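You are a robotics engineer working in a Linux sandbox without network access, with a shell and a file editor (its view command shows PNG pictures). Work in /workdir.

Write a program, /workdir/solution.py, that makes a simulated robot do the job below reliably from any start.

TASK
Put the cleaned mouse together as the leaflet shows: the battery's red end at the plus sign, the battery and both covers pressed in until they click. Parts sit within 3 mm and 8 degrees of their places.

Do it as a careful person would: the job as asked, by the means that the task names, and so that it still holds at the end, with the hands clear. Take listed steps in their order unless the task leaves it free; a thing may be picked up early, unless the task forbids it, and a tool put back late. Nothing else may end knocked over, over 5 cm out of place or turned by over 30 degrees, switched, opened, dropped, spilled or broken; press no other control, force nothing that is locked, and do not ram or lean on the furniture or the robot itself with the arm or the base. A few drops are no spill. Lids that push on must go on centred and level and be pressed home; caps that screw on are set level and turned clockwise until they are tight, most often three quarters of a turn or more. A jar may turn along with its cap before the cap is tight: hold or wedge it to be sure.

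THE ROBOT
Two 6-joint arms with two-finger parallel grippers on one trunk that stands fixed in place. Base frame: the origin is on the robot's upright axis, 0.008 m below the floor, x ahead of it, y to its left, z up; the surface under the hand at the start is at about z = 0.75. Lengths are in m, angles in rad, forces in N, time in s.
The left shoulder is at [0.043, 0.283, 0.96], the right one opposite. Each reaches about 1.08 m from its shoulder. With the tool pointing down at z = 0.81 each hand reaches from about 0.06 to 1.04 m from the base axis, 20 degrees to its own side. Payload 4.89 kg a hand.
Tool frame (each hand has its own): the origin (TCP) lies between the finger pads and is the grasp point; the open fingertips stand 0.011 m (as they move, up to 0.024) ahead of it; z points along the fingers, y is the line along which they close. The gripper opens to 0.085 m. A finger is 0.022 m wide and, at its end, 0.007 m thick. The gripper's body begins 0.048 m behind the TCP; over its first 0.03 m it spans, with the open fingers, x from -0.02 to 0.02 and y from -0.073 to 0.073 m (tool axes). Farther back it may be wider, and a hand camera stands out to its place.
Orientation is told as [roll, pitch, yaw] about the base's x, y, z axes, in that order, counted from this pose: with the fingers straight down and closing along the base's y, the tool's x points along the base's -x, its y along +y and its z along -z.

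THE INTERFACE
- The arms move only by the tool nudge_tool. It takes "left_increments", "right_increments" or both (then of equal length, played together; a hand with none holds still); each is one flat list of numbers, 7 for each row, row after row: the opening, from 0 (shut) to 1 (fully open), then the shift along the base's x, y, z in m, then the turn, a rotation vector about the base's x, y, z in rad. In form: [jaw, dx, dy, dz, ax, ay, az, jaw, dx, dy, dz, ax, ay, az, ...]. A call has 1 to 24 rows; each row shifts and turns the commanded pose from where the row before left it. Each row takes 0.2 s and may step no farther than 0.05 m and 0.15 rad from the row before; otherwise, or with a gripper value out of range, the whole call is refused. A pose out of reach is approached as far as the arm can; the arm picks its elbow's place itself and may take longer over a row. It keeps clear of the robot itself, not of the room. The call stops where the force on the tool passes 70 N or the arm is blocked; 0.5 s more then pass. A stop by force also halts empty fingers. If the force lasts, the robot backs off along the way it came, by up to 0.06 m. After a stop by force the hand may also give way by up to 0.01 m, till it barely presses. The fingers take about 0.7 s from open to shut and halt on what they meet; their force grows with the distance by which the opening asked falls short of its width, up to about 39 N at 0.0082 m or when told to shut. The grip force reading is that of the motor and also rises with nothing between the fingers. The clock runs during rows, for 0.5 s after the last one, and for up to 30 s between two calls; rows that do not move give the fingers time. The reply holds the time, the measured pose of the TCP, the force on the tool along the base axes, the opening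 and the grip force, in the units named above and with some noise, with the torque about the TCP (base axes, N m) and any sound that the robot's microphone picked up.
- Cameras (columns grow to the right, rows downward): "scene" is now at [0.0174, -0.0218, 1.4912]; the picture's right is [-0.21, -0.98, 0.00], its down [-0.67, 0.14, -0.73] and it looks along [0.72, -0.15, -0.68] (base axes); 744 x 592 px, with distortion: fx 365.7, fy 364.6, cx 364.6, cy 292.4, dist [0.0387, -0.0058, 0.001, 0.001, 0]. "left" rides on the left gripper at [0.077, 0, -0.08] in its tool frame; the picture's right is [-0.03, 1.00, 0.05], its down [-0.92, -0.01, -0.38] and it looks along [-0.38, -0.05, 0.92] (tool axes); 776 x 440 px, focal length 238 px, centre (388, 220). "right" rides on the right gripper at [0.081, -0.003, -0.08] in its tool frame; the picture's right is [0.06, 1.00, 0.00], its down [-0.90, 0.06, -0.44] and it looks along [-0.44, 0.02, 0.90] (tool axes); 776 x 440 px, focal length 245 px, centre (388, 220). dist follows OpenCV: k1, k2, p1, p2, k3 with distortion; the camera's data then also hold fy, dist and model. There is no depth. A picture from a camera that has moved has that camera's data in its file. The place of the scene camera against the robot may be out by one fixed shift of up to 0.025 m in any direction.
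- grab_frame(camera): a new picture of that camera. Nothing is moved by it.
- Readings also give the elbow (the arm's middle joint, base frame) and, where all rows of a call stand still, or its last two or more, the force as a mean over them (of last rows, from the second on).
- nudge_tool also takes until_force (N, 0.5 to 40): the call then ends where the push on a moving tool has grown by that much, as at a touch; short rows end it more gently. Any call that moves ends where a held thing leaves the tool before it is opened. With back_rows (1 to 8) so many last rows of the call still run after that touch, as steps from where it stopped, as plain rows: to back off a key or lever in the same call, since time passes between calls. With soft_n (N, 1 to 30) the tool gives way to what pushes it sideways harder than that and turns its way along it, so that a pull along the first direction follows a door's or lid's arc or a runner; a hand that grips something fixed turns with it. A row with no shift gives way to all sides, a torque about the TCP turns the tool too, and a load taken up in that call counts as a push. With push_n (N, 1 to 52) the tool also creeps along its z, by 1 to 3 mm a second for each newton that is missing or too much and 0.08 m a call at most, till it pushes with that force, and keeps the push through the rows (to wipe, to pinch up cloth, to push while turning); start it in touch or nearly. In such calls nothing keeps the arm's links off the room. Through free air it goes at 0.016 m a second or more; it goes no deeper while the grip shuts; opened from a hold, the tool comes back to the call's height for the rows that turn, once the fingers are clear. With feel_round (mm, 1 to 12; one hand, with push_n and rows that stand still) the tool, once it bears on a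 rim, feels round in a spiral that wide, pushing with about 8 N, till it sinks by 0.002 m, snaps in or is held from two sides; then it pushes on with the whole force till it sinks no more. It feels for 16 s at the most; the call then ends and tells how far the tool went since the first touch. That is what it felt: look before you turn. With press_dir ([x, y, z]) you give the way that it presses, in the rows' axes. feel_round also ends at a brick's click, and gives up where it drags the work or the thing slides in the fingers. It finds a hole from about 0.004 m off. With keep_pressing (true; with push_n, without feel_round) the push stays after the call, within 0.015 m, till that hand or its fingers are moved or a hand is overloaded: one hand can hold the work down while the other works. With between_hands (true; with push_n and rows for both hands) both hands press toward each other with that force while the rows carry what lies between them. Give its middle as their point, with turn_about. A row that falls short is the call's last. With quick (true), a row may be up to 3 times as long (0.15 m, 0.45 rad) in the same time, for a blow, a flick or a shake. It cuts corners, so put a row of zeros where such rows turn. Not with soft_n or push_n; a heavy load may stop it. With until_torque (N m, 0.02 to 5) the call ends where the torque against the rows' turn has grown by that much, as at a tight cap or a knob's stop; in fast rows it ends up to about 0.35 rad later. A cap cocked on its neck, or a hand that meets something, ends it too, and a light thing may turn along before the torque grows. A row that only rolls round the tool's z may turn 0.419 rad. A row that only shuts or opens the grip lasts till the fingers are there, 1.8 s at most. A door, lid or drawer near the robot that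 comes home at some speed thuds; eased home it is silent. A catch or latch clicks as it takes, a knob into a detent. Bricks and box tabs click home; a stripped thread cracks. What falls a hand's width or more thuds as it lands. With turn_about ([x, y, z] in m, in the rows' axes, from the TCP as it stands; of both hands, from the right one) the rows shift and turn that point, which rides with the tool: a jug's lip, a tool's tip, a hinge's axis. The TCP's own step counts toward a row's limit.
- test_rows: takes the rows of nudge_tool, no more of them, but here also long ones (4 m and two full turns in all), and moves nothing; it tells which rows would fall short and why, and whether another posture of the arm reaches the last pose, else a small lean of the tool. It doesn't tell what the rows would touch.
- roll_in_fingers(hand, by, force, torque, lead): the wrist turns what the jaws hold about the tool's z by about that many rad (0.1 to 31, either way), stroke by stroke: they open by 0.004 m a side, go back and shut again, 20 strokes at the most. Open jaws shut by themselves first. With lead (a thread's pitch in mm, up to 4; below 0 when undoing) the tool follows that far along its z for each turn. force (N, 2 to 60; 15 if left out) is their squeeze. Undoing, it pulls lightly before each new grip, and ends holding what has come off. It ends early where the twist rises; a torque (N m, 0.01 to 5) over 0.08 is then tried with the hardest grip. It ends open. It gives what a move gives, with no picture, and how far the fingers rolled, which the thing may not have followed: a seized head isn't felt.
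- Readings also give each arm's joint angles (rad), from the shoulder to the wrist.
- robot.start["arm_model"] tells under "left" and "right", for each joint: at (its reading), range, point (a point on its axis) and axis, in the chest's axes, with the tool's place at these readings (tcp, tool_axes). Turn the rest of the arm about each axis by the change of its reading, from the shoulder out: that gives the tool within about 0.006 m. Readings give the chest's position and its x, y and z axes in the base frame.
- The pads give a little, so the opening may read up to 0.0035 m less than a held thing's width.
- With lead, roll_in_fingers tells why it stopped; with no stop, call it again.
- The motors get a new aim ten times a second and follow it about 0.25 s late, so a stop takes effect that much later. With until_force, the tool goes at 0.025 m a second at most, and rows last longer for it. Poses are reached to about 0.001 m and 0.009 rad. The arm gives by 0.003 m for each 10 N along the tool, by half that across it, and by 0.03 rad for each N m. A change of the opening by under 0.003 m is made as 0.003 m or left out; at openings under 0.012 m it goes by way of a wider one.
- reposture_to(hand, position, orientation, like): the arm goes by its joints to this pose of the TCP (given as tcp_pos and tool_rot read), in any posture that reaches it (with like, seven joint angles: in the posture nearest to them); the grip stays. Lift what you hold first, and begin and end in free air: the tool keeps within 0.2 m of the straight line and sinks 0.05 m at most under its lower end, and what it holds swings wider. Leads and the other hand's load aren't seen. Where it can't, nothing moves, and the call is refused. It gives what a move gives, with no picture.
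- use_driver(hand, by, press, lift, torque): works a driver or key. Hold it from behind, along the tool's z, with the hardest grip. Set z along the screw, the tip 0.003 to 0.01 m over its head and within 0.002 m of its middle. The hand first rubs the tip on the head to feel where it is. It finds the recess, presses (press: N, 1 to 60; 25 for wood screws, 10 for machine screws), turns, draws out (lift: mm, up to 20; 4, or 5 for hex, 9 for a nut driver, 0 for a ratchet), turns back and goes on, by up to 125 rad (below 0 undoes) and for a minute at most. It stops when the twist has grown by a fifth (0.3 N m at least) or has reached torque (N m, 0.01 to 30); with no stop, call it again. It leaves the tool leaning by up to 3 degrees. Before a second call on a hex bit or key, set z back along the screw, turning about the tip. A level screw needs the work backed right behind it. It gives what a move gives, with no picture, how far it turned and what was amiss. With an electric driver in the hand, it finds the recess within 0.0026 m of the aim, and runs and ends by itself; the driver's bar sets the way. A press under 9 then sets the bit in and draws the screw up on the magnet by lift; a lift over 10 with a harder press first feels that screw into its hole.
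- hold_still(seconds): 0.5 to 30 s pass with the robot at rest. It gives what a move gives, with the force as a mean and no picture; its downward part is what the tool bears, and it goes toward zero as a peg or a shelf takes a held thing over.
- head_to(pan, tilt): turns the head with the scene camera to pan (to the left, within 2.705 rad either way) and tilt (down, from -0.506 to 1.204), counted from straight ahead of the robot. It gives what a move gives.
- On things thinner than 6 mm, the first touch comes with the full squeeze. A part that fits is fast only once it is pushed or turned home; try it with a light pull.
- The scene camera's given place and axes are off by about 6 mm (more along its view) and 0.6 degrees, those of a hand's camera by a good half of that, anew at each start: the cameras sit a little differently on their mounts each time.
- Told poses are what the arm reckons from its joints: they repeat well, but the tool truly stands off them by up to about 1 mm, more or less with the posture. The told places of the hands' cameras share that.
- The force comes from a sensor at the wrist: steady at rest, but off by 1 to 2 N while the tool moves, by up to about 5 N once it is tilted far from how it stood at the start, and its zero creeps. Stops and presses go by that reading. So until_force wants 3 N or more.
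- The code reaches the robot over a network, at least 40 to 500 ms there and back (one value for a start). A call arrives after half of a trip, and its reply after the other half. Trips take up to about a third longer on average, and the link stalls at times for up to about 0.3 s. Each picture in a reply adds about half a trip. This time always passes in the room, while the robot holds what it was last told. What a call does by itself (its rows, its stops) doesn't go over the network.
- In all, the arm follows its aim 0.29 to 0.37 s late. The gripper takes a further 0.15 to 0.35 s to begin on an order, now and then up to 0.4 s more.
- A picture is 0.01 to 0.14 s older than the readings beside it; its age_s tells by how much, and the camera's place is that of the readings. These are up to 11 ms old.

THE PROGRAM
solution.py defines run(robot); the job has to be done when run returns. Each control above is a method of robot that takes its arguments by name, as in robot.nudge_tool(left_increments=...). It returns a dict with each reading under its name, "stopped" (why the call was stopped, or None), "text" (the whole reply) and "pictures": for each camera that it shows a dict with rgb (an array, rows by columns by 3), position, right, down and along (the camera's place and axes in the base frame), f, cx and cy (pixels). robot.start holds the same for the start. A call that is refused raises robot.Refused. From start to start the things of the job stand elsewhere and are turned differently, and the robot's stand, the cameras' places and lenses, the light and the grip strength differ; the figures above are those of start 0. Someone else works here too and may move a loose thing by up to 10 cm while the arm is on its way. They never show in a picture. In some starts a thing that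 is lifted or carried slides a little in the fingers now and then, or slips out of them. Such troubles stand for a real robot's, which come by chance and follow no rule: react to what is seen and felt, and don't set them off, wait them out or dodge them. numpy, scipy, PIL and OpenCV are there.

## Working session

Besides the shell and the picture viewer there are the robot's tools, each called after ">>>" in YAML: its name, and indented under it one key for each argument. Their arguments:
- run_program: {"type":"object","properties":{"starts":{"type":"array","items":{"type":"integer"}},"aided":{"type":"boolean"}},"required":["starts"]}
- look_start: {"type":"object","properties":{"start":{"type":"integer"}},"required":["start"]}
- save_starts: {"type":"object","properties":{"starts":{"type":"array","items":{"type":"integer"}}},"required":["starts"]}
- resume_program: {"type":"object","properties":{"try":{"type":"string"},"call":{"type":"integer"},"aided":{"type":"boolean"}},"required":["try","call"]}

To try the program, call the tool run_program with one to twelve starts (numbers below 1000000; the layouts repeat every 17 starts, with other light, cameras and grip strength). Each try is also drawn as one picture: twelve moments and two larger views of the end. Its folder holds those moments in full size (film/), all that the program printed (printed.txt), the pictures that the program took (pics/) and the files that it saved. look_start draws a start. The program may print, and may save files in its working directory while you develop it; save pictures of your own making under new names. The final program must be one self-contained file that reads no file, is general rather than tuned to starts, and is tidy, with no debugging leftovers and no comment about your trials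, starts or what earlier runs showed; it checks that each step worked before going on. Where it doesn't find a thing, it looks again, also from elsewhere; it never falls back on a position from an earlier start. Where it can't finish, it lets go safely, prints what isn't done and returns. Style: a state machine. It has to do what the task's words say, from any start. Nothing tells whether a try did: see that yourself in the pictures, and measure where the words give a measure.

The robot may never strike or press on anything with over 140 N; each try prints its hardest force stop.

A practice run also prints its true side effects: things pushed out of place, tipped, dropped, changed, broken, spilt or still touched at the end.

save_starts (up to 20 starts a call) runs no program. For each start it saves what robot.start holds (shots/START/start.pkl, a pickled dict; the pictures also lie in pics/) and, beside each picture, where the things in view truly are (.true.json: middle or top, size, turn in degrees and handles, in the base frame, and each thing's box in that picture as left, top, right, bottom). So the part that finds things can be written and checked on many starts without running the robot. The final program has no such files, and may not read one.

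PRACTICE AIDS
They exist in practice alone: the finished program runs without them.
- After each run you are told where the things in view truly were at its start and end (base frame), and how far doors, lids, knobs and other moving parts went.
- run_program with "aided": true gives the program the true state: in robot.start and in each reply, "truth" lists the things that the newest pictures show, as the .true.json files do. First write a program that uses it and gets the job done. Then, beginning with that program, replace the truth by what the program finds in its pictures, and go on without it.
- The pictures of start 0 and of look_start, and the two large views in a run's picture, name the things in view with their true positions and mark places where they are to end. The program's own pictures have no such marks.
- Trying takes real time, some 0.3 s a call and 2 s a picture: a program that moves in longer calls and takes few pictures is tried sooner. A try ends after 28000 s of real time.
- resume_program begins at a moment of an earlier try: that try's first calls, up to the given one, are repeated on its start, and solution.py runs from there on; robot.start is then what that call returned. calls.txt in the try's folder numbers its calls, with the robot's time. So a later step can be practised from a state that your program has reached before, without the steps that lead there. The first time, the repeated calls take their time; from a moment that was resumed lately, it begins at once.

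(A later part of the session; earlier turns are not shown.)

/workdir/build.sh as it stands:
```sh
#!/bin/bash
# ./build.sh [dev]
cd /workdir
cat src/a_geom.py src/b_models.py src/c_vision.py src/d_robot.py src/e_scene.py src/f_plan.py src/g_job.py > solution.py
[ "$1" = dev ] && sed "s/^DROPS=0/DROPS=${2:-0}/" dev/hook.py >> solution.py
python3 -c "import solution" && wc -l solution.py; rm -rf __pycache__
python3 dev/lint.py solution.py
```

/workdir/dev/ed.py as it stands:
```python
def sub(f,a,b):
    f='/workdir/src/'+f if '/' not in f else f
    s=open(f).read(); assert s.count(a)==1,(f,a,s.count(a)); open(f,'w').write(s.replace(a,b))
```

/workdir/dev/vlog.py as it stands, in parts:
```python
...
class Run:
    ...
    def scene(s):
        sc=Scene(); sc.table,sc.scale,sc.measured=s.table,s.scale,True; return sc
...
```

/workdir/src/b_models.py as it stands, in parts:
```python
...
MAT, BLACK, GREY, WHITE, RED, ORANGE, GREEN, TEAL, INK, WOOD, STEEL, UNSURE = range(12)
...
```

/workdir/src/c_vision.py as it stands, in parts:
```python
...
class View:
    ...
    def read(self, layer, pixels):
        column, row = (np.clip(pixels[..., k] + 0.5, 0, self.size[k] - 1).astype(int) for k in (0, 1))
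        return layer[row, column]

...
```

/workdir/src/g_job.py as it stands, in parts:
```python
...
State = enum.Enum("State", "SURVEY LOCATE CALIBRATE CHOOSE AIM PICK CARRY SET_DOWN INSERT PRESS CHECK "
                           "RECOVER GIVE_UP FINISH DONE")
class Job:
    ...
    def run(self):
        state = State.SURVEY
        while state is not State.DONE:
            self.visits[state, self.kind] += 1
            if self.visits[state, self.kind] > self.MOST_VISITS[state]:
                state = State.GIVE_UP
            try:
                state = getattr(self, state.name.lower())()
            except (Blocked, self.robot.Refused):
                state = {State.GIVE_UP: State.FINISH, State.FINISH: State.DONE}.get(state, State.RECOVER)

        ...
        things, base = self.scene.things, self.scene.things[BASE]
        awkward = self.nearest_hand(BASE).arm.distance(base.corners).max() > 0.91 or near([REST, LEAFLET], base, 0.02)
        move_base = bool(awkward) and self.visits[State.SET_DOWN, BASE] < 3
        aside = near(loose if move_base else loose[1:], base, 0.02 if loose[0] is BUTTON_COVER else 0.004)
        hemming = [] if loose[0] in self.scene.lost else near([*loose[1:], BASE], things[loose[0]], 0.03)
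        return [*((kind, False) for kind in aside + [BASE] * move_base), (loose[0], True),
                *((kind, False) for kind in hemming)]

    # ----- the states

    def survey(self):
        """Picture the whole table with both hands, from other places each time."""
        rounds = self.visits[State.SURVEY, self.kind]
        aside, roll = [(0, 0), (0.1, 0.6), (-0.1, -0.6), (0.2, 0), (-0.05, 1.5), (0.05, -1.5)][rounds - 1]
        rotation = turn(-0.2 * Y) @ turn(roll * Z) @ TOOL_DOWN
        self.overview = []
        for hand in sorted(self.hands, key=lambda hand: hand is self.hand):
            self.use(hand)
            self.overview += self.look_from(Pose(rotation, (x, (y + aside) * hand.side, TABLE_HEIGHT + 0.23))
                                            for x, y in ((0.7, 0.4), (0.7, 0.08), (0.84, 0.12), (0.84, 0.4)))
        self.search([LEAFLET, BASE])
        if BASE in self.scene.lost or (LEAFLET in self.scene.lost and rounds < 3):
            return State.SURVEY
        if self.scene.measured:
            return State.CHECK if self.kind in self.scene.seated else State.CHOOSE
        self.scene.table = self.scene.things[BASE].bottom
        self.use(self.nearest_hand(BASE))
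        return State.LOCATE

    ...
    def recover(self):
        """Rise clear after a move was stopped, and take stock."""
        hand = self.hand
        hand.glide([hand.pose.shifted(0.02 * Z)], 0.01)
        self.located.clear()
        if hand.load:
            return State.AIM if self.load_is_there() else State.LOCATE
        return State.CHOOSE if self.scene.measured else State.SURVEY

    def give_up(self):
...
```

```bash
cd /workdir && export OMP_NUM_THREADS=1 OPENBLAS_NUM_THREADS=1 && python3 - <<'E'
exec(open('/workdir/dev/ed.py').read())
sub('g_job.py','''        if self.scene.measured:
            return State.CHECK if self.kind in self.scene.seated else State.CHOOSE
''','''        if self.scene.measured:
            return self.next_work()
''')
sub('g_job.py','''        return State.CHOOSE if self.scene.measured else State.SURVEY
''','''        return self.next_work() if self.scene.measured else State.SURVEY
''')
sub('g_job.py','''    # ----- the states
''','''    def next_work(self):
        """The state to go on with after an interruption."""
        return State.CHECK if self.kind in self.scene.seated else State.CHOOSE

    # ----- the states
''')
sub('g_job.py','''            except (Blocked, self.robot.Refused):
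''','''            except (Blocked, self.robot.Refused, ValueError):  # a ValueError: too little in sight for a fit
''')
E
./build.sh dev; mkdir -p /tmp/fk; (seq 201 232 | timeout 3000 xargs -P2 -I{} sh -c 'python3 dev/fake.py {} rand $( [ $(({}%2)) = 0 ] && echo drop=$(({}%7+1)) ) $( [ $(({}%3)) = 0 ] && echo move=$(({}%5*30+40)) ) > /tmp/fk/{}.txt 2>&1' ) > /dev/null 2>&1 &
sed -n 140,261p src/a_geom.py; cat src/c_vision.py
```

```text
2012 solution.py
        return np.vstack([self.corners, start + (end - start) * part[:, None]])

    def cast(self, origin, rays):
        """Nearness (one over the ray's parameter, 0 for a miss) and colour of each first hit."""
        nearness, colour = np.zeros(len(rays), np.float32), np.zeros(len(rays), int)
        rays = np.ascontiguousarray(rays.T, np.float32)
        for planes, paint in zip(self.planes, self.colours):
            height = planes[:, :3] @ origin + planes[:, 3] + 1e-12
            facing = height > 0
            if not facing.any():
                continue
            slopes = (-planes[:, :3] / height[:, None]).astype(np.float32)
            enter = (slopes[facing] @ rays).min(0)
            hit = (enter > nearness) & (enter > (slopes[~facing] @ rays).max(0))
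            nearness[hit], colour[hit] = enter[hit], paint
        return nearness, colour

    def distance(self, points, reach):
        """A lower bound of each point's signed distance, capped at reach."""
        result = np.full(len(points), reach)
        for planes, (low, high) in zip(self.planes, self.bounds):
            boxed = np.maximum(low - points, points - high).max(1)
            near = np.flatnonzero(boxed < result)
            if len(near):
                outside = (points[near] @ planes[:, :3].T + planes[:, 3]).max(1)
                result[near] = np.minimum(result[near], np.maximum(outside, boxed[near]))
        return result

    def skin(self, count):
        """Points spread evenly over the outside: places, normals, colours, area of each."""
        if count not in self._skins:
            corners, normals, solid = self.triangles
            a, b, c = self.corners[corners].transpose(1, 0, 2)
            area = np.cumsum(length(np.cross(b - a, c - a)) / 2)
            steps = np.arange(count) + 0.5
            pick = np.searchsorted(area, steps / count * area[-1])
            u, v = np.sqrt(steps * 0.7548777 % 1)[:, None], (steps * 0.5698403 % 1)[:, None]
            points = a[pick] * (1 - u) + b[pick] * u * (1 - v) + c[pick] * u * v
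            bare = self.distance(points + 0.02 * MM * normals[pick], MM) > 0
            self._skins[count] = (points[bare], normals[pick][bare],
                                  self.colours[solid[pick]][bare], area[-1] / count)
        return self._skins[count]

    def along_edges(self, chosen, spacing):
        """Even samples along the chosen edges: each one's edge and its fraction of that edge."""
        chosen = np.flatnonzero(chosen)
        lengths = length(np.subtract(*self.corners[self.ends[chosen].T]))
        total = np.cumsum(lengths)
        marks = np.arange(spacing / 2, lengths.sum() - 1e-9, spacing)
        which = np.searchsorted(total, marks)
        return chosen[which], 1 - (total[which] - marks) / lengths[which]


class Body:
    """A shape with a pose and a size factor."""

    def __init__(self, shape, pose, scale=1.0):
        self.shape, self.pose, self.scale = shape, pose, scale

    def at(self, pose):
        return Body(self.shape, pose, self.scale)

    def world(self, points):
        return self.pose(np.asarray(points) * self.scale)

    @property
    def middle(self):
        return self.world(self.shape.middle)

    @property
    def radius(self):
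        return self.shape.radius * self.scale

    def corners(self):
        return self.world(self.shape.corners)

    @property
    def bottom(self):
        return self.corners[:, 2].min()

    @property
    def top(self):
        return self.corners[:, 2].max()

    def distance(self, points, reach):
        result = np.full(len(points), reach)
        near = length(points - self.middle) < self.radius + reach
        if near.any():
            local = self.pose.local(points[near]) / self.scale
            result[near] = self.shape.distance(local, reach / self.scale) * self.scale
        return result

    def clearance(self, others, reach):
        """The gap to the nearest of other bodies, capped at reach; below zero where they overlap."""
        gap, corners = reach, self.corners
        for other in others:
            low = np.maximum(corners.min(0), other.corners.min(0)) - reach
            high = np.minimum(corners.max(0), other.corners.max(0)) + reach
            for a, b in ((self, other), (other, self)) if (low < high).all() else ():
                points = a.world(a.shape.wire)
                points = points[((points > low) & (points < high)).all(1)]
                gap = b.distance(points, reach).min(initial=gap)
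        return gap


def cast(bodies, origin, rays):
    """Index of the body (-1 for none) and colour that each unit ray meets first."""
    nearness = np.zeros(len(rays))
    owner, colour = np.full(len(rays), -1), np.zeros(len(rays), int)
    for index, body in enumerate(bodies):
        offset = body.middle - origin
        near = np.flatnonzero(offset @ offset - (rays @ offset) ** 2 < body.radius ** 2)
        if len(near):
            met, paint = body.shape.cast(body.pose.local(origin) / body.scale,
                                         rays[near] @ body.pose.R / body.scale)
            first = met > nearness[near]
            hit = near[first]
            nearness[hit], owner[hit], colour[hit] = met[first], index, paint[first]
    return owner, colour


# ---------------------------------------------------------------------------------------------
# Seeing
# ---------------------------------------------------------------------------------------------

# How far a fit may stray from its first guess: three shifts and three turns.
ANYHOW = (0.01, 0.01, 0.01, 0.2, 0.2, 0.2)
LEVEL = (0.01, 0.01, 0.01, 0.003, 0.003, 0.2)
SLIDING = (0.003, 0.003, 0.00003, 0.001, 0.001, 0.05)
HELD_FAST = (0.00015, 0.0003, 0.0005, 0.003, 0.004, 0.005)
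SLIPPED = (0.0015, 0.0003, 0.005, 0.003, 0.2, 0.005)


def camera_pose(picture):
    axes = np.c_[picture["right"], picture["down"], picture["along"]]
    return Pose(turn(turn_vector(axes)), picture["position"])


def hues(colours):
    """Log brightness, and log red and blue against green."""
    red, green, blue = np.moveaxis(np.log(np.maximum(colours, np.float32(0.22)) + np.float32(0.08)), -1, 0)
    return np.stack([(red + green + blue) / 3, red - green, blue - green], -1)


class View:
    """One picture of a hand camera, with its colours told as multiples of the mat's."""

    GRID = 4

    def __init__(self, hand, picture, of_load=False):
        self.hand, self.told = hand, camera_pose(picture)
        self.focal, self.centre = picture["f"], np.array([picture["cx"], picture["cy"]]) - 0.5
        self.size = picture["rgb"].shape[1::-1]
        self.tool = self.told @ hand.mount.inverse()
        self.in_the_way = hand.bodies(self.tool)[:1 if of_load else 2]
        rgb = picture["rgb"].astype(np.float32)
        small = cv2.resize(rgb, None, fx=1 / self.GRID, fy=1 / self.GRID, interpolation=cv2.INTER_AREA)
        grid = small.shape[:2]
        rays = self.rays((np.indices(grid)[::-1].reshape(2, -1).T + 0.5) * self.GRID - 0.5)
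        free = cast(self.in_the_way, self.pose.p, rays)[0].reshape(grid) < 0
        free = ndimage.binary_erosion(free, border_value=1)
        self.free = cv2.resize(free.astype(np.uint8), self.size, interpolation=cv2.INTER_NEAREST)
        self.free[[0, -1]] = self.free[:, [0, -1]] = 0
        on_table = in_front(self.meet(rays, TABLE_HEIGHT), -0.12).reshape(grid)
        self.image = rgb / self.mat_colour(small + 1, free, free & on_table)
        self.smooth = cv2.GaussianBlur(self.image, (0, 0), 0.7)
        self._likeness = {}

    def mat_colour(self, small, free, likely):
        """The mat's colour as it would show at each pixel: the commonest colour on the table."""
        sample = small[likely if likely.sum() > 400 else free]
        if len(self.hand.tints) >= 3:
            off = length(unit(sample) - np.median(self.hand.tints, 0))
            sample = sample[off < max(0.025, np.percentile(off, 5) + 1e-6)]
        sample = sample[::len(sample) // 400 + 1]
        marks = hues(sample / sample.mean()) / [0.25, 0.03, 0.03]
        alike = length(marks[:, None] - marks) < 1
        colour = np.median(sample[alike[alike.sum(1).argmax()]], 0)
        self.hand.tints.append(unit(colour))
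        weight = (free & (length(hues(small / colour) / [0.45, 0.05, 0.05]) < 1))[..., None]
        blurred = cv2.GaussianBlur(np.dstack([small * weight, weight]), (0, 0), 10)
        return cv2.resize((blurred[..., :3] + 0.03 * colour) / (blurred[..., 3:] + 0.03), self.size)

    @property
    def pose(self):
        return self.told @ self.hand.mount_error

    def project(self, points):
        local = self.pose.local(points)
        return local[..., :2] / np.maximum(local[..., 2:], MM) * self.focal + self.centre

    def rays(self, pixels):
        return unit(np.c_[(pixels - self.centre) / self.focal, np.ones(len(pixels))]) @ self.pose.R.T

    def meet(self, rays, height):
        """Where rays meet a level plane."""
        eye = self.pose.p
        return eye + rays * ((height - eye[2]) / np.minimum(rays[:, 2:], -1e-3))

    def read(self, layer, pixels):
        column, row = (np.clip(pixels[..., k] + 0.5, 0, self.size[k] - 1).astype(int) for k in (0, 1))
        return layer[row, column]

    def shows(self, points):
        return self.read(self.free, self.project(points)) > 0

    def likeness(self, colour):
        """For each pixel: 1 where it surely has the colour, -1 where surely not, 0 where hidden."""
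        def density(seen, paint, glare=0.0):
            sheen, narrowing = np.float32(1.2 * glare), np.float32([1, 1 - glare, 1 - glare])
            misfit = (seen - hues(PAINTS[paint] * (1 - glare) + sheen)) / (SPREADS[paint] * narrowing ** 2)
            return np.exp(-0.5 * np.minimum(np.einsum("ijk,ijk->ij", misfit, misfit), 60))

        if colour not in self._likeness:
            plain = hues(self.smooth)
            own, other = density(plain, colour), density(plain, MAT) + 0.03
            if colour in (RED, ORANGE, GREEN, TEAL):
                own += 0.5 * density(plain, colour, glare=0.35)
            if colour == TEAL:
                own += 0.5 * density(hues(3 * self.smooth), colour)  # the shade inside a cover
            if colour == STEEL:
                own += density(plain, WHITE) + density(hues(self.smooth / 1.5), WHITE)  # mirroring the ceiling
            self._likeness[colour] = (own - other) / (own + other) * self.free
        return self._likeness[colour]

    def relief(self):
        """For each pixel: its log brightness, and how surely it lies on a sharp edge (0 to 1)."""
        brightness = np.log(self.smooth.mean(2) + 0.08)
        fine, coarse = (np.hypot(*np.gradient(cv2.GaussianBlur(brightness, (0, 0), blur))) for blur in (0.6, 3))
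        return np.dstack([brightness, np.clip((fine - coarse) / 0.02 - 0.3, 0, 1)]).astype(np.float32)

    def without(self, colour, bodies):
        """The picture with a colour blanked out wherever known bodies account for it."""
        likeness, known = self.likeness(colour), np.zeros_like(self.free)
        rows, columns = np.nonzero(likeness > 0)
        expected = cast(bodies, self.pose.p, self.rays(np.c_[columns, rows]))[1]
        known[rows, columns] = np.isin(expected, (colour, UNSURE, *(WARM if colour in WARM else ())))
        known = ndimage.maximum_filter(known, 5 if self.hand.calibrated else 21)
        view = copy.copy(self)
        view._likeness = {**self._likeness, colour: np.where(known, np.minimum(likeness, 0), likeness)}
        return view

    def blobs(self, colour):
        """Rays to the patches of a colour, and the solid angle of each."""
        mask = (self.likeness(colour) > 0).astype(np.uint8)
        _, _, stats, centres = cv2.connectedComponentsWithStats(mask)
        rays = self.rays(centres[1:])
        return rays, stats[1:, cv2.CC_STAT_AREA] * (rays @ self.pose.R[:, 2]) ** 3 / self.focal ** 2

    def overlap(self, body, rotations, places, count=400):
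        """For many poses of a body: the area that shows its colours, less the area that doesn't."""
        points, normals, colours, area = body.shape.skin(count)
        pose = self.pose
        rotations = (pose.R.T @ rotations).astype(np.float32).transpose(0, 2, 1)
        places = pose.local(places).astype(np.float32)[:, None]
        total = np.zeros(len(places))
        for colour in set(colours) - {UNSURE}:
            local = (points[colours == colour] * body.scale).astype(np.float32) @ rotations + places
            facing = -np.einsum("npk,npk->np", normals[colours == colour].astype(np.float32) @ rotations, local)
            nearness = 1 / np.maximum(local[..., 2], 0.01)
            pixels = local[..., :2] * (self.focal * nearness[..., None]) + self.centre
            weights = np.maximum(facing, 0) * nearness * nearness * nearness
            total += (weights * self.read(self.likeness(colour), pixels)).sum(1)
        middle = (body.shape.middle * body.scale @ rotations + places[:, 0]).mean(0)
        return total * area * middle[2] ** 3 / length(middle)

    def explained(self, body, others, steps=48):
        """Like overlap, for one pose, leaving out all that the body itself or others hide."""
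        pixels = np.clip(self.project(body.corners), 0, self.size)
        cell = np.ptp(pixels, axis=0) / steps
        pixels = pixels.min(0) + (np.indices((steps, steps)).reshape(2, -1).T + 0.5) * cell
        owners, colours = cast([body, *others], self.pose.p, self.rays(pixels))
        colours[owners != 0] = UNSURE
        cells = sum(self.read(self.likeness(colour), pixels[colours == colour]).sum()
                    for colour in set(colours) - {UNSURE})
        middle = self.pose.local(body.middle)
        return cells * cell.prod() * middle[2] ** 3 / length(middle) / self.focal ** 2

    def outline(self, body, others):
        """Samples of the body's visible colour edges: points, pixels, normals and colour steps."""
        shape = body.shape
        eye = body.pose.local(self.pose.p) / body.scale
        start, end = shape.corners[shape.ends.T]
        facing = np.einsum("ekj,ej->ek", shape.sides, eye - start) > 0
        spacing = max(1.5 * length(eye - shape.middle) / self.focal, shape.radius / 40)
        edge, part = shape.along_edges((facing[:, 0] != facing[:, 1]) | (facing[:, 0] & shape.sharp), spacing)
        along = end[edge] - start[edge]
        points = body.world(start[edge] + along * part[:, None])
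        pixels = self.project(points)
        normals = unit(self.project(points + 1e-5 * unit(along) @ body.pose.R.T) - pixels)[:, ::-1] * [-1, 1]
        beside = np.vstack([pixels + normals * offset for offset in (-1.3, -0.08, 0.08, 1.3)])
        colours = cast([body, *self.in_the_way, *others], self.pose.p, self.rays(beside))[1].reshape(4, -1)
        steps, seen = PAINTS[colours[2]] - PAINTS[colours[1]], self.read(self.smooth, beside).reshape(4, -1, 3)
        gleaming = (colours == STEEL).any(0) & (colours != BLACK).all(0) & (((seen[3] - seen[0]) * steps).sum(1) < -0.05)
        steps[gleaming] *= -1
        clear = ((colours[0] == colours[1]) & (colours[2] == colours[3]) & (colours != UNSURE).all(0)
                 & (length(steps) > 0.2) & ((pixels > 4) & (pixels < np.subtract(self.size, 5))).all(1))
        return points[clear], pixels[clear], normals[clear], steps[clear]

    def find_edges(self, pixels, normals, steps, reach):
        """How far along its normal each colour step is really found, and how clearly (0 to 1)."""
        offsets = np.arange(-reach - 2, reach + 2.01, 0.5)
        lines = pixels[:, None] + normals[:, None] * offsets[:, None]
        aside = normals[:, None, ::-1] * [0.8, -0.8]
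        profiles = sum(cv2.remap(self.image, (lines + k * aside).astype(np.float32), None, cv2.INTER_LINEAR,
                                 borderMode=cv2.BORDER_REPLICATE) for k in (-1, 0, 1)) / 3
        weights = steps - 0.8 * steps.mean(1, keepdims=True)
        weights /= (weights * steps).sum(1, keepdims=True)
        slopes = 2 * ndimage.gaussian_filter1d(np.einsum("nsc,nc->ns", profiles, weights), 1.4, order=1)
        peak = np.argmax((slopes * np.exp(-0.5 * (offsets / reach) ** 2))[:, 4:-4], 1) + 4
        before, at, after, *flanks = (slopes[np.arange(len(peak)), peak + k] for k in (-1, 0, 1, -4, 4))
        fraction = np.clip(0.5 * (before - after) / np.minimum(before - 2 * at + after, -1e-6), -1, 1)
        sharpness = np.minimum(at, 2 * at - sum(flanks))  # a shadow's slope has no peak
        return offsets[peak] + 0.5 * fraction, np.clip(sharpness / 0.15, 0, 1)

    def slide(self, body, reach):
        """The shift in pixels that lays the body's colours best over the picture's."""
        shifts = np.array(list(itertools.product(np.arange(-reach, reach + 1, 2.0), repeat=2)))
        pose = self.pose
        places = body.pose.p + shifts @ pose.R.T[:2] * pose.local(body.middle)[2] / self.focal
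        overlap = self.overlap(body, np.tile(body.pose.R, (len(places), 1, 1)), places, 1500)
        return shifts[np.argmax(overlap - 1e-9 * length(shifts))]

    def equations(self, body, others, reach):
        """Edge misses, their weights, and how they follow the body's pose, the mount and the scale."""
        points, pixels, normals, steps = self.outline(body, others)
        if not len(points):
            return np.zeros(0), np.zeros(0), np.zeros((0, 14))
        shift = self.slide(body, reach) if reach > 8 else np.zeros(2)
        reach = min(reach, 8)
        misses, clearness = self.find_edges(pixels + shift, normals, steps, reach)
        local, arms = self.pose.local(points), points - body.pose.p
        in_camera = np.c_[normals, -(normals * local[:, :2]).sum(1) / local[:, 2]] * (self.focal / local[:, 2:])
        in_world = in_camera @ self.pose.R.T
        slopes = np.c_[in_world, np.cross(arms, in_world), -in_camera, -np.cross(local, in_camera),
                       (arms * in_world).sum(1) / body.scale, unit(steps).sum(1) / np.sqrt(3)]
        return misses + normals @ shift, clearness ** 2 / (1 + (misses / (0.3 * reach)) ** 2), slopes

    def support(self, body, others):
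        """For each sample of the body's outline, how well the picture bears it out (0 to 1)."""
        _, pixels, normals, steps = self.outline(body, others)
        if not len(pixels):
            return np.zeros(0)
        misses, clearness = self.find_edges(pixels, normals, steps, 3)
        return np.minimum(2 * clearness, 1) * np.exp(-0.5 * misses ** 2)


def normal_equations(body, views, others, reach):
    misses, weights, slopes = (np.concatenate(column) for column in
                               zip(*(view.equations(body, others, reach) for view in views)))
    return slopes.T @ (slopes * weights[:, None]), slopes.T @ (weights * misses)


def refine(body, views, others, spreads=ANYHOW, reaches=(6, 4, 3, 2), axes=np.eye(3), growth=1e-6):
    """Fit a body's edges to the pictures. The spreads tell how far it may be from where it is thought."""
    both_axes, free = np.kron(np.eye(2), axes), [0, 1, 2, 3, 4, 5, 12]
    prior, start = np.diag(np.power([*spreads, growth], -2.0)), body
    prior[:6, :6] = both_axes @ prior[:6, :6] @ both_axes.T
    for reach in reaches:
        matrix, pull = normal_equations(body, views, others, reach)
        strayed = np.r_[start.pose.step_to(body.pose), body.scale - start.scale]
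        step = np.linalg.solve(matrix[np.ix_(free, free)] + prior, pull[free] - prior @ strayed)
        body = Body(body.shape, body.pose.stepped(step), body.scale + step[6])
    return body


def fit_camera(body, views, others, spreads, growth):
    """Fit a body, its size and the true place of one hand's camera together."""
    hand = views[0].hand
    spreads = [*spreads, 0.002, 0.002, 0.003, 0.004, 0.004, 0.004, growth, 0.2]
    prior, total = np.diag(np.power(spreads, -2.0)), np.zeros(14)
    hand.mount_error = Pose()
    for reach in (24, 12, 6, 4, 3, 2, 2, 2):
        matrix, pull = normal_equations(body, views, others, reach)
        step = np.linalg.solve(matrix + prior, pull - prior @ total)
        total[:13] += step[:13]  # the last unknown only takes up how light bleeds over dark
        body = Body(body.shape, body.pose.stepped(step), body.scale + step[12])
        hand.mount_error = Pose().stepped(total[6:12])
    return body


def support(body, views, others=()):
    """How well the worst of the pictures that show the body bears it out (0 to 1)."""
    marks = [view.support(body, others) for view in views]
    most = max(map(len, marks))
    return min((each.mean() for each in marks if len(each) > max(8, most / 4)), default=0.0)


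def sightings(views, colour, area, low, high):
    """Places between two heights where several pictures show a patch of a colour, likeliest first."""
    eyes, rays, fits, owners = [], [], [], []
    for index, view in enumerate(views):
        directions, angles = view.blobs(colour)
        places = view.meet(directions, (low + high) / 2)
        misfit = np.log(angles * length(places - view.pose.p) ** 2 / area)
        for ray, size in zip(*(each[in_front(places) & (abs(misfit) < 1.5)] for each in (directions, misfit))):
            eyes.append(view.pose.p)
            rays.append(ray)
            fits.append(np.exp(-0.5 * size ** 2))
            owners.append(index)
    if not rays:
        return []
    eyes, rays, fits, owners = map(np.array, (eyes, rays, fits, owners))
    across = np.eye(3) - rays[:, :, None] * rays[:, None]
    pulls = np.einsum("nij,nj->ni", across, eyes)
    a, b = np.nonzero((owners[:, None] < owners) | np.eye(len(rays), dtype=bool))
    level = 1e-3 * np.outer(Z, Z)
    places = np.linalg.solve(across[a] + across[b] + level,
                             (pulls[a] + pulls[b] + level[2] * (low + high) / 2)[..., None])[..., 0]
    places = places[in_front(places) & (places[:, 2] > low) & (places[:, 2] < high)]
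    slack = 0.004 + 0.2 * np.sqrt(area)
    votes = fits * np.exp(-0.5 * (length(np.cross(places[:, None] - eyes, rays)) / slack) ** 2)
    shown = sum(view.shows(places) for view in views)
    found = []
    while len(places) and len(found) < 12:
        tally = sum(votes[:, owners == index].max(1) for index in set(owners)) - 0.2 * shown
        best = tally.argmax()
        if tally[best] < 0.05:
            break
        found.append(places[best])
        votes[:, votes[best] > 0.1 * fits] = 0
    return found


def edge_map(views, cells):
    """The sharp edges that show on a level grid, as complex numbers with twice their direction's angle."""
    total, weights = 0, 0.3 ** -2
    for view in views:
        pixels = view.project(cells).astype(np.float32)
        brightness, sharp = cv2.split(cv2.remap(view.relief, pixels, None, cv2.INTER_LINEAR))
        weight = view.read(view.free, pixels) / length(cells - view.pose.p) ** 2
        total += weight * sharp * np.exp(-2j * np.arctan2(*np.gradient(brightness)))
        weights += weight
    return ndimage.gaussian_filter(total / weights, 0.6)


def trace(body, up, views, table, others):
    """Guesses at a body that has tipped over near by with a side up, from where that side's edges show best."""
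    shape, centre = body.shape, body.middle
    body = body.at(Pose(turn_onto(up, Z)))
    edge, part = shape.along_edges((shape.sides @ up).max(1) > 0.9, MM)
    start, end = body.corners[shape.ends[edge].T] - body.middle
    points, directions = (start + (end - start) * part[:, None]) @ [1, 1j, 0], unit(end - start) @ [1, 1j, 0]
    level = table + body.middle[2] - body.bottom
    cells = np.mgrid[-170:170, -170:170, :1][..., 0].transpose(1, 2, 0) * MM + [*centre[:2], level]
    edges = edge_map(views, cells + Z * start[:, 2].mean())
    busy = ndimage.uniform_filter(abs(edges), 21)[15:-15, 15:-15]
    rows, columns = np.add(np.nonzero(busy > min(0.04, busy.max() - 1e-9)), 15)
    bare = np.all([other.distance(cells[rows, columns], 0.01) > 0 for other in others], 0)
    scores = []
    for spin in np.exp(2j * np.pi * np.arange(48) / 48):
        across, along = (np.round(each / MM).astype(int) for each in ((spin * points).real, (spin * points).imag))
        scores.append(bare * (edges[rows[:, None] + across, columns[:, None] + along] @ (spin * directions) ** -2).real)
    spin, cell = np.unravel_index(np.argmax(scores), np.shape(scores))
    return [body.at(Pose(rotation, cells[rows[cell], columns[cell]]) @ body.pose.shifted(-body.middle))
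            for rotation in spins(Z, 48)[[spin, spin - 24]]]


@functools.lru_cache(maxsize=None)
def orientations(lies_flat):
    """Orientations to try: the upright ones, and an even spread of all others."""
    steps = np.arange(90) + 0.5
    heights, around = 1 - 2 * steps / len(steps), steps * np.pi * (3 - np.sqrt(5))
    ups = np.c_[np.sqrt(1 - heights ** 2)[:, None] * np.c_[np.cos(around), np.sin(around)], heights]
    return np.vstack([spins(Z, 72), *(spins(Z, 20) @ turn_onto(up, Z) for up in ups if not lies_flat)])


def merit(body, views, others):
    """How much of the pictures a body explains, by its areas and by its edges."""
    area = np.mean([view.explained(body, others) for view in views])
    edges = np.concatenate([view.support(body, others) for view in views])
    return np.sqrt(max(area, 0)) * (edges.mean() if len(edges) else 0)


def recognise(kind, scale, place, views, table, slack, others, growth, guesses):
    """The best fit of a thing whose colour shows at a place, however it lies, and the fit's merit."""
    body = Body(kind.shape, Pose(), scale)
    rim = kind.shape.corners[ConvexHull(kind.shape.corners).vertices] * scale

    def plausibility(rotations, places):
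        lowest = ((rotations[:, 2] @ rim.T).min(1) + places[:, 2] - table) / slack
        on_table = np.exp(-0.5 * lowest ** 2)
        return 1 + 0.05 * on_table * (1 + (rotations[:, 2, 2] > 0.995)) + 0.1 * np.clip(lowest + 1, -5, 0)

    def score(rotations, places):
        overlap = sum(view.overlap(body, rotations, places) for view in views)
        return overlap + abs(overlap) * (plausibility(rotations, places) - 1)

    def likeliest(rotations, scores, count):
        """The best distinct orientations, with some upright ones always among them."""
        order, kept = np.argsort(-scores), []
        for group, most in ((order[rotations[order, 2, 2] > 0.97], 2 + count // 5), (order, count)):
            for index in group[:20 * most]:
                if len(kept) < most and all(kind.angle(rotations[index], rotations[k]) > 0.4 for k in kept):
                    kept.append(index)
        return kept

    rotations = orientations(kind.lies_flat)
    if kind is LEAFLET:
        rotations = rotations[rotations[:, 0, 0] > 0.7]
    rotations = rotations[likeliest(rotations, score(rotations, place - rotations @ kind.heart * scale), 24)]
    hearts, count = np.tile(place, (len(rotations), 1)), len(rotations)
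    random = np.random.default_rng(0)
    for size in (1, 0.8, 0.6, 0.4, 0.3, 0.2):
        jolts = random.normal(0, size, (40, 6)) * (np.arange(40) > 0)[:, None]
        turns = turn(jolts[:, 3:] * 0.12 * (Z if kind.lies_flat else 1))[:, None] @ rotations
        moved = hearts + jolts[:, None, :3] * (MM + 0.05 * np.sqrt(kind.patch_area))
        scores = score(turns.reshape(-1, 3, 3), (moved - turns @ kind.heart * scale).reshape(-1, 3))
        best = scores.reshape(-1, count).argmax(0), np.arange(count)
        rotations, hearts, scores = turns[best], moved[best], scores.reshape(-1, count)[best]
    spreads = LEVEL if kind.lies_flat else ANYHOW
    fits = [refine(body.at(Pose(rotations[k], hearts[k] - rotations[k] @ kind.heart * scale)), views, others,
                   spreads, (8, 8, 6, 4, 3, 2), growth=growth)
            for k in likeliest(rotations, scores, 2 if kind.lies_flat else 6)]
    fits += [refine(guess, views, others, spreads, reaches, growth=growth)
             for guess in guesses for reaches in ((4, 3, 2), (16, 8, 6, 4, 3, 2))]
    merits = [merit(fit, views, others) * plausibility(fit.pose.R[None], fit.pose.p[None])[0] for fit in fits]
    return fits[np.argmax(merits)], max(merits)
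```

```bash
cd /workdir && awk 'length>120{print FILENAME":"FNR": "$0}' src/*.py; sleep 560; cat /tmp/fk/*.txt | grep -E "RESULT|Traceback|!!!" | cut -c1-160
```

```text
src/c_vision.py:174:         gleaming = (colours == STEEL).any(0) & (colours != BLACK).all(0) & (((seen[3] - seen[0]) * steps).sum(1) < -0.05)
RESULT ['201', 'rand', 'move=70'] OK picks 6 59s
RESULT ['202', 'rand', 'drop=7'] OK picks 10 74s
RESULT ['203', 'rand'] OK picks 6 58s
RESULT ['204', 'rand', 'drop=2', 'move=160'] OK picks 8 81s
RESULT ['205', 'rand'] OK picks 7 66s
RESULT ['206', 'rand', 'drop=4'] OK picks 11 80s
RESULT ['207', 'rand', 'move=100'] OK picks 7 61s
RESULT ['208', 'rand', 'drop=6'] OK picks 9 67s
RESULT ['209', 'rand'] OK picks 6 58s
RESULT ['210', 'rand', 'drop=1', 'move=40'] OK picks 9 63s
RESULT ['211', 'rand'] OK picks 6 53s
RESULT ['212', 'rand', 'drop=3'] OK picks 8 66s
RESULT ['213', 'rand', 'move=130'] OK picks 7 60s
RESULT ['214', 'rand', 'drop=5'] OK picks 11 74s
RESULT ['215', 'rand'] OK picks 7 59s
RESULT ['216', 'rand', 'drop=7', 'move=70'] OK picks 6 60s
RESULT ['217', 'rand'] OK picks 6 58s
```

```bash
cd /workdir && cat dev/slips.py | head -30; python3 dev/slips.py 2>/dev/null | grep -iE "wheel|batter" | cut -c1-200 | head -30
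```

```text
import sys,re,glob,numpy as np
for d in sorted(sum((glob.glob(a) for a in sys.argv[1:]),[])):
    L=open(d+'/printed.txt').read().split('\n'); st=None
    for i,l in enumerate(L):
        m=re.match(r'([A-Z_]+) (.*) (left|right) #(\d+) t=(\d+)',l)
        if m: st=m
        if ('left the tool' in l and st[1] in('CARRY','PICK','INSERT','SIGHT','SET_DOWN')) or 'FORCED' in l:
            p=re.search(r'\[(.*?)\]',l)[1]
            f=next((x for x in L[i:] if re.match('    find '+st[2]+r' \[.*sup 0\.[5-9]',x)),'LOST')
            c=re.search(r'#(\d+)',l); r=re.search(r'row (\d+)',l)
            print(d[5:],st[1],st[2],'call+%d row %s'%(int(c[1])-int(st[4]),r and r[1]) if c else 'forced',np.round(np.array(p.split(),float)),'->',re.sub(r' n \d.*','',f.replace('    find '+st[2],'')))
        m=re.match(r'    load sup (\S+) d \[(.*?)\]',l)
        if m:
            v=np.array(m[2].split(),float)
            if st[1]!='PICK' and (abs(v[:3]).max()>1 or abs(v[3:]).max()>40): print('      slide',d[5:],st[1],st[2],m[1],v)
```

```bash
cd /workdir && python3 dev/slips.py 'runs/012*' 'runs/014*' 'runs/015*' 'runs/016*' 'runs/017*' 'runs/018*' 'runs/02[0-2]*' | grep -v slide | grep -v forced | cut -c1-150
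```

```text
012_start1 CARRY scroll wheel call+1 row 4 [674. 359. 821.] ->  [637. 410. 743.] tilt 55
012_start1 CARRY button cover call+1 row 7 [737.  27. 800.] ->  [797. -66. 747.] tilt 1
012_start2 CARRY circuit board call+1 row 9 [882. -69. 836.] ->  [915. -30. 757.] tilt 1
012_start3 CARRY scroll wheel call+1 row 9 [800. 137. 816.] ->  [876.  65. 747.] tilt 54
012_start7 CARRY battery call+1 row 16 [872.   1. 816.] ->  [884.  14. 746.] tilt 1
014_start10 PICK battery call+6 row 5 [846.  59. 805.] ->  [834.  68. 756.] tilt 24
014_start10 CARRY circuit board call+1 row 10 [695. 122. 824.] ->  [701. 144. 751.] tilt 1
014_start10 CARRY scroll wheel call+8 row 7 [ 711. -172.  809.] ->  [ 710. -171.  756.] tilt 1
014_start12 CARRY circuit board call+1 row 9 [837. 306. 816.] ->  [860. 337. 743.] tilt 1
014_start14 PICK battery call+6 row 5 [1012.   75.  786.] ->  [1029.   72.  742.] tilt 0
014_start14 CARRY button cover call+1 row 10 [ 921. -382.  802.] ->  [ 903. -425.  748.] tilt 0
014_start8 CARRY scroll wheel call+1 row 12 [791. -21. 823.] ->  [767.  27. 749.] tilt 0
014_start9 CARRY button cover call+1 row 10 [820.  21. 823.] ->  [886. -15. 758.] tilt 89
015_start19 CARRY base call+1 row 4 [ 808. -134.  813.] ->  [ 807. -164.  757.] tilt 0
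016_start23 PICK base call+6 row 5 [864.  46. 782.] ->  [864.  46. 743.] tilt 0
016_start23 CARRY circuit board call+1 row 5 [830. 178. 819.] ->  [816. 196. 747.] tilt 0
016_start24 CARRY scroll wheel call+5 row 5 [ 773. -154.  828.] ->  [751. -92. 755.] tilt 2
016_start24 CARRY scroll wheel call+1 row 10 [844. -56. 827.] ->  [844. -56. 751.] tilt 1
016_start24 CARRY scroll wheel call+8 row 11 [715. -57. 810.] ->  [714. -57. 763.] tilt 0
017_start105 CARRY palm cover call+1 row 12 [ 886. -111.  814.] ->  [ 929. -119.  753.] tilt 1
017_start110 CARRY circuit board call+4 row 5 [ 705. -142.  822.] ->  [ 670. -137.  749.] tilt 0
017_start110 CARRY circuit board call+3 row 9 [ 786. -165.  820.] ->  [ 785. -161.  758.] tilt 22
017_start111 PICK battery call+6 row 5 [782. 265. 807.] ->  [775. 256. 762.] tilt 17
017_start111 CARRY palm cover call+1 row 6 [813. -49. 819.] ->  [ 810. -118.  762.] tilt 0
017_start112 CARRY scroll wheel call+5 row 6 [ 709. -260.  825.] ->  [ 690. -238.  749.] tilt 56
017_start113 CARRY circuit board call+1 row 6 [709. 253. 828.] ->  [667. 250. 756.] tilt 0
017_start113 CARRY receiver call+4 row 6 [848. 217. 829.] ->  [885. 197. 755.] tilt 2
018_start117 CARRY scroll wheel call+8 row 13 [720.  83. 792.] ->  [1038.   89.  775.] tilt 29
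018_start120 CARRY circuit board call+8 row 11 [905. 192. 817.] ->  [899. 218. 753.] tilt 24
018_start123 CARRY circuit board call+1 row 5 [765. 183. 817.] ->  [758. 207. 745.] tilt 1
018_start123 CARRY circuit board call+1 row 16 [866. -28. 816.] ->  [852.  17. 745.] tilt 1
018_start123 CARRY circuit board call+1 row 8 [875. -61. 818.] ->  [877. -34. 745.] tilt 1
018_start125 CARRY circuit board call+1 row 6 [823. 153. 818.] ->  [829. 178. 746.] tilt 0
018_start125 CARRY button cover call+1 row 24 [877. -87. 804.] ->  [ 850. -115.  749.] tilt 0
018_start125 CARRY button cover call+1 row 8 [887. -15. 809.] ->  [892. -77. 749.] tilt 0
020_start126 CARRY palm cover call+1 row 5 [ 811. -198.  811.] ->  [ 815. -239.  754.] tilt 1
020_start126 CARRY palm cover call+1 row 8 [ 769. -243.  812.] ->  [ 747. -297.  754.] tilt 2
020_start129 CARRY battery call+1 row 7 [756.  57. 815.] ->  [750.  65. 748.] tilt 1
020_start129 CARRY palm cover call+1 row 9 [ 812. -292.  811.] ->  [ 802. -328.  754.] tilt 1
021_start141 CARRY circuit board call+1 row 17 [798.  72. 822.] ->  [816. 101. 765.] tilt 1
021_start141 CARRY scroll wheel call+1 row 5 [769. -31. 824.] ->  [780. -64. 749.] tilt 54
021_start146 CARRY palm cover call+1 row 20 [ 818. -181.  809.] ->  [ 796. -228.  753.] tilt 4
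022_start155 CARRY button cover call+1 row 16 [ 901. -377.  813.] ->  [ 840. -343.  751.] tilt 161
```

```bash
cd /workdir && sleep 420; cat /tmp/fk/*.txt | grep -E "RESULT|Traceback|!!!" | cut -c1-160 | tail -15; pgrep -f fake.py | wc -l
```

```text
RESULT ['217', 'rand'] OK picks 6 58s
RESULT ['218', 'rand', 'drop=2'] OK picks 7 62s
RESULT ['219', 'rand', 'move=160'] OK picks 6 63s
RESULT ['220', 'rand', 'drop=4'] OK picks 8 71s
RESULT ['221', 'rand'] OK picks 7 64s
RESULT ['222', 'rand', 'drop=6', 'move=100'] OK picks 11 79s
RESULT ['223', 'rand'] OK picks 10 56s
RESULT ['224', 'rand', 'drop=1'] OK picks 8 56s
RESULT ['225', 'rand', 'move=40'] OK picks 6 46s
RESULT ['226', 'rand', 'drop=3'] OK picks 10 63s
RESULT ['227', 'rand'] OK picks 7 47s
RESULT ['228', 'rand', 'drop=5', 'move=130'] OK picks 8 80s
RESULT ['229', 'rand'] OK picks 7 75s
RESULT ['230', 'rand', 'drop=7'] OK picks 11 74s
RESULT ['231', 'rand', 'move=70'] OK picks 8 72s
4
```

```bash
cd /workdir && sleep 45; python3 - <<'E'
exec(open('/workdir/dev/ed.py').read())
sub('c_vision.py','''        gleaming = (colours == STEEL).any(0) & (colours != BLACK).all(0) & (((seen[3] - seen[0]) * steps).sum(1) < -0.05)
        steps[gleaming] *= -1
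''','''        may_gleam = (colours == STEEL).any(0) & (colours != BLACK).all(0)
        steps[may_gleam & (((seen[3] - seen[0]) * steps).sum(1) < -0.05)] *= -1
''')
E
./build.sh dev 0.6; tail -1 /tmp/fk/232.txt
```

```text
2012 solution.py
RESULT ['232', 'rand', 'drop=2'] OK picks 8 65s
```

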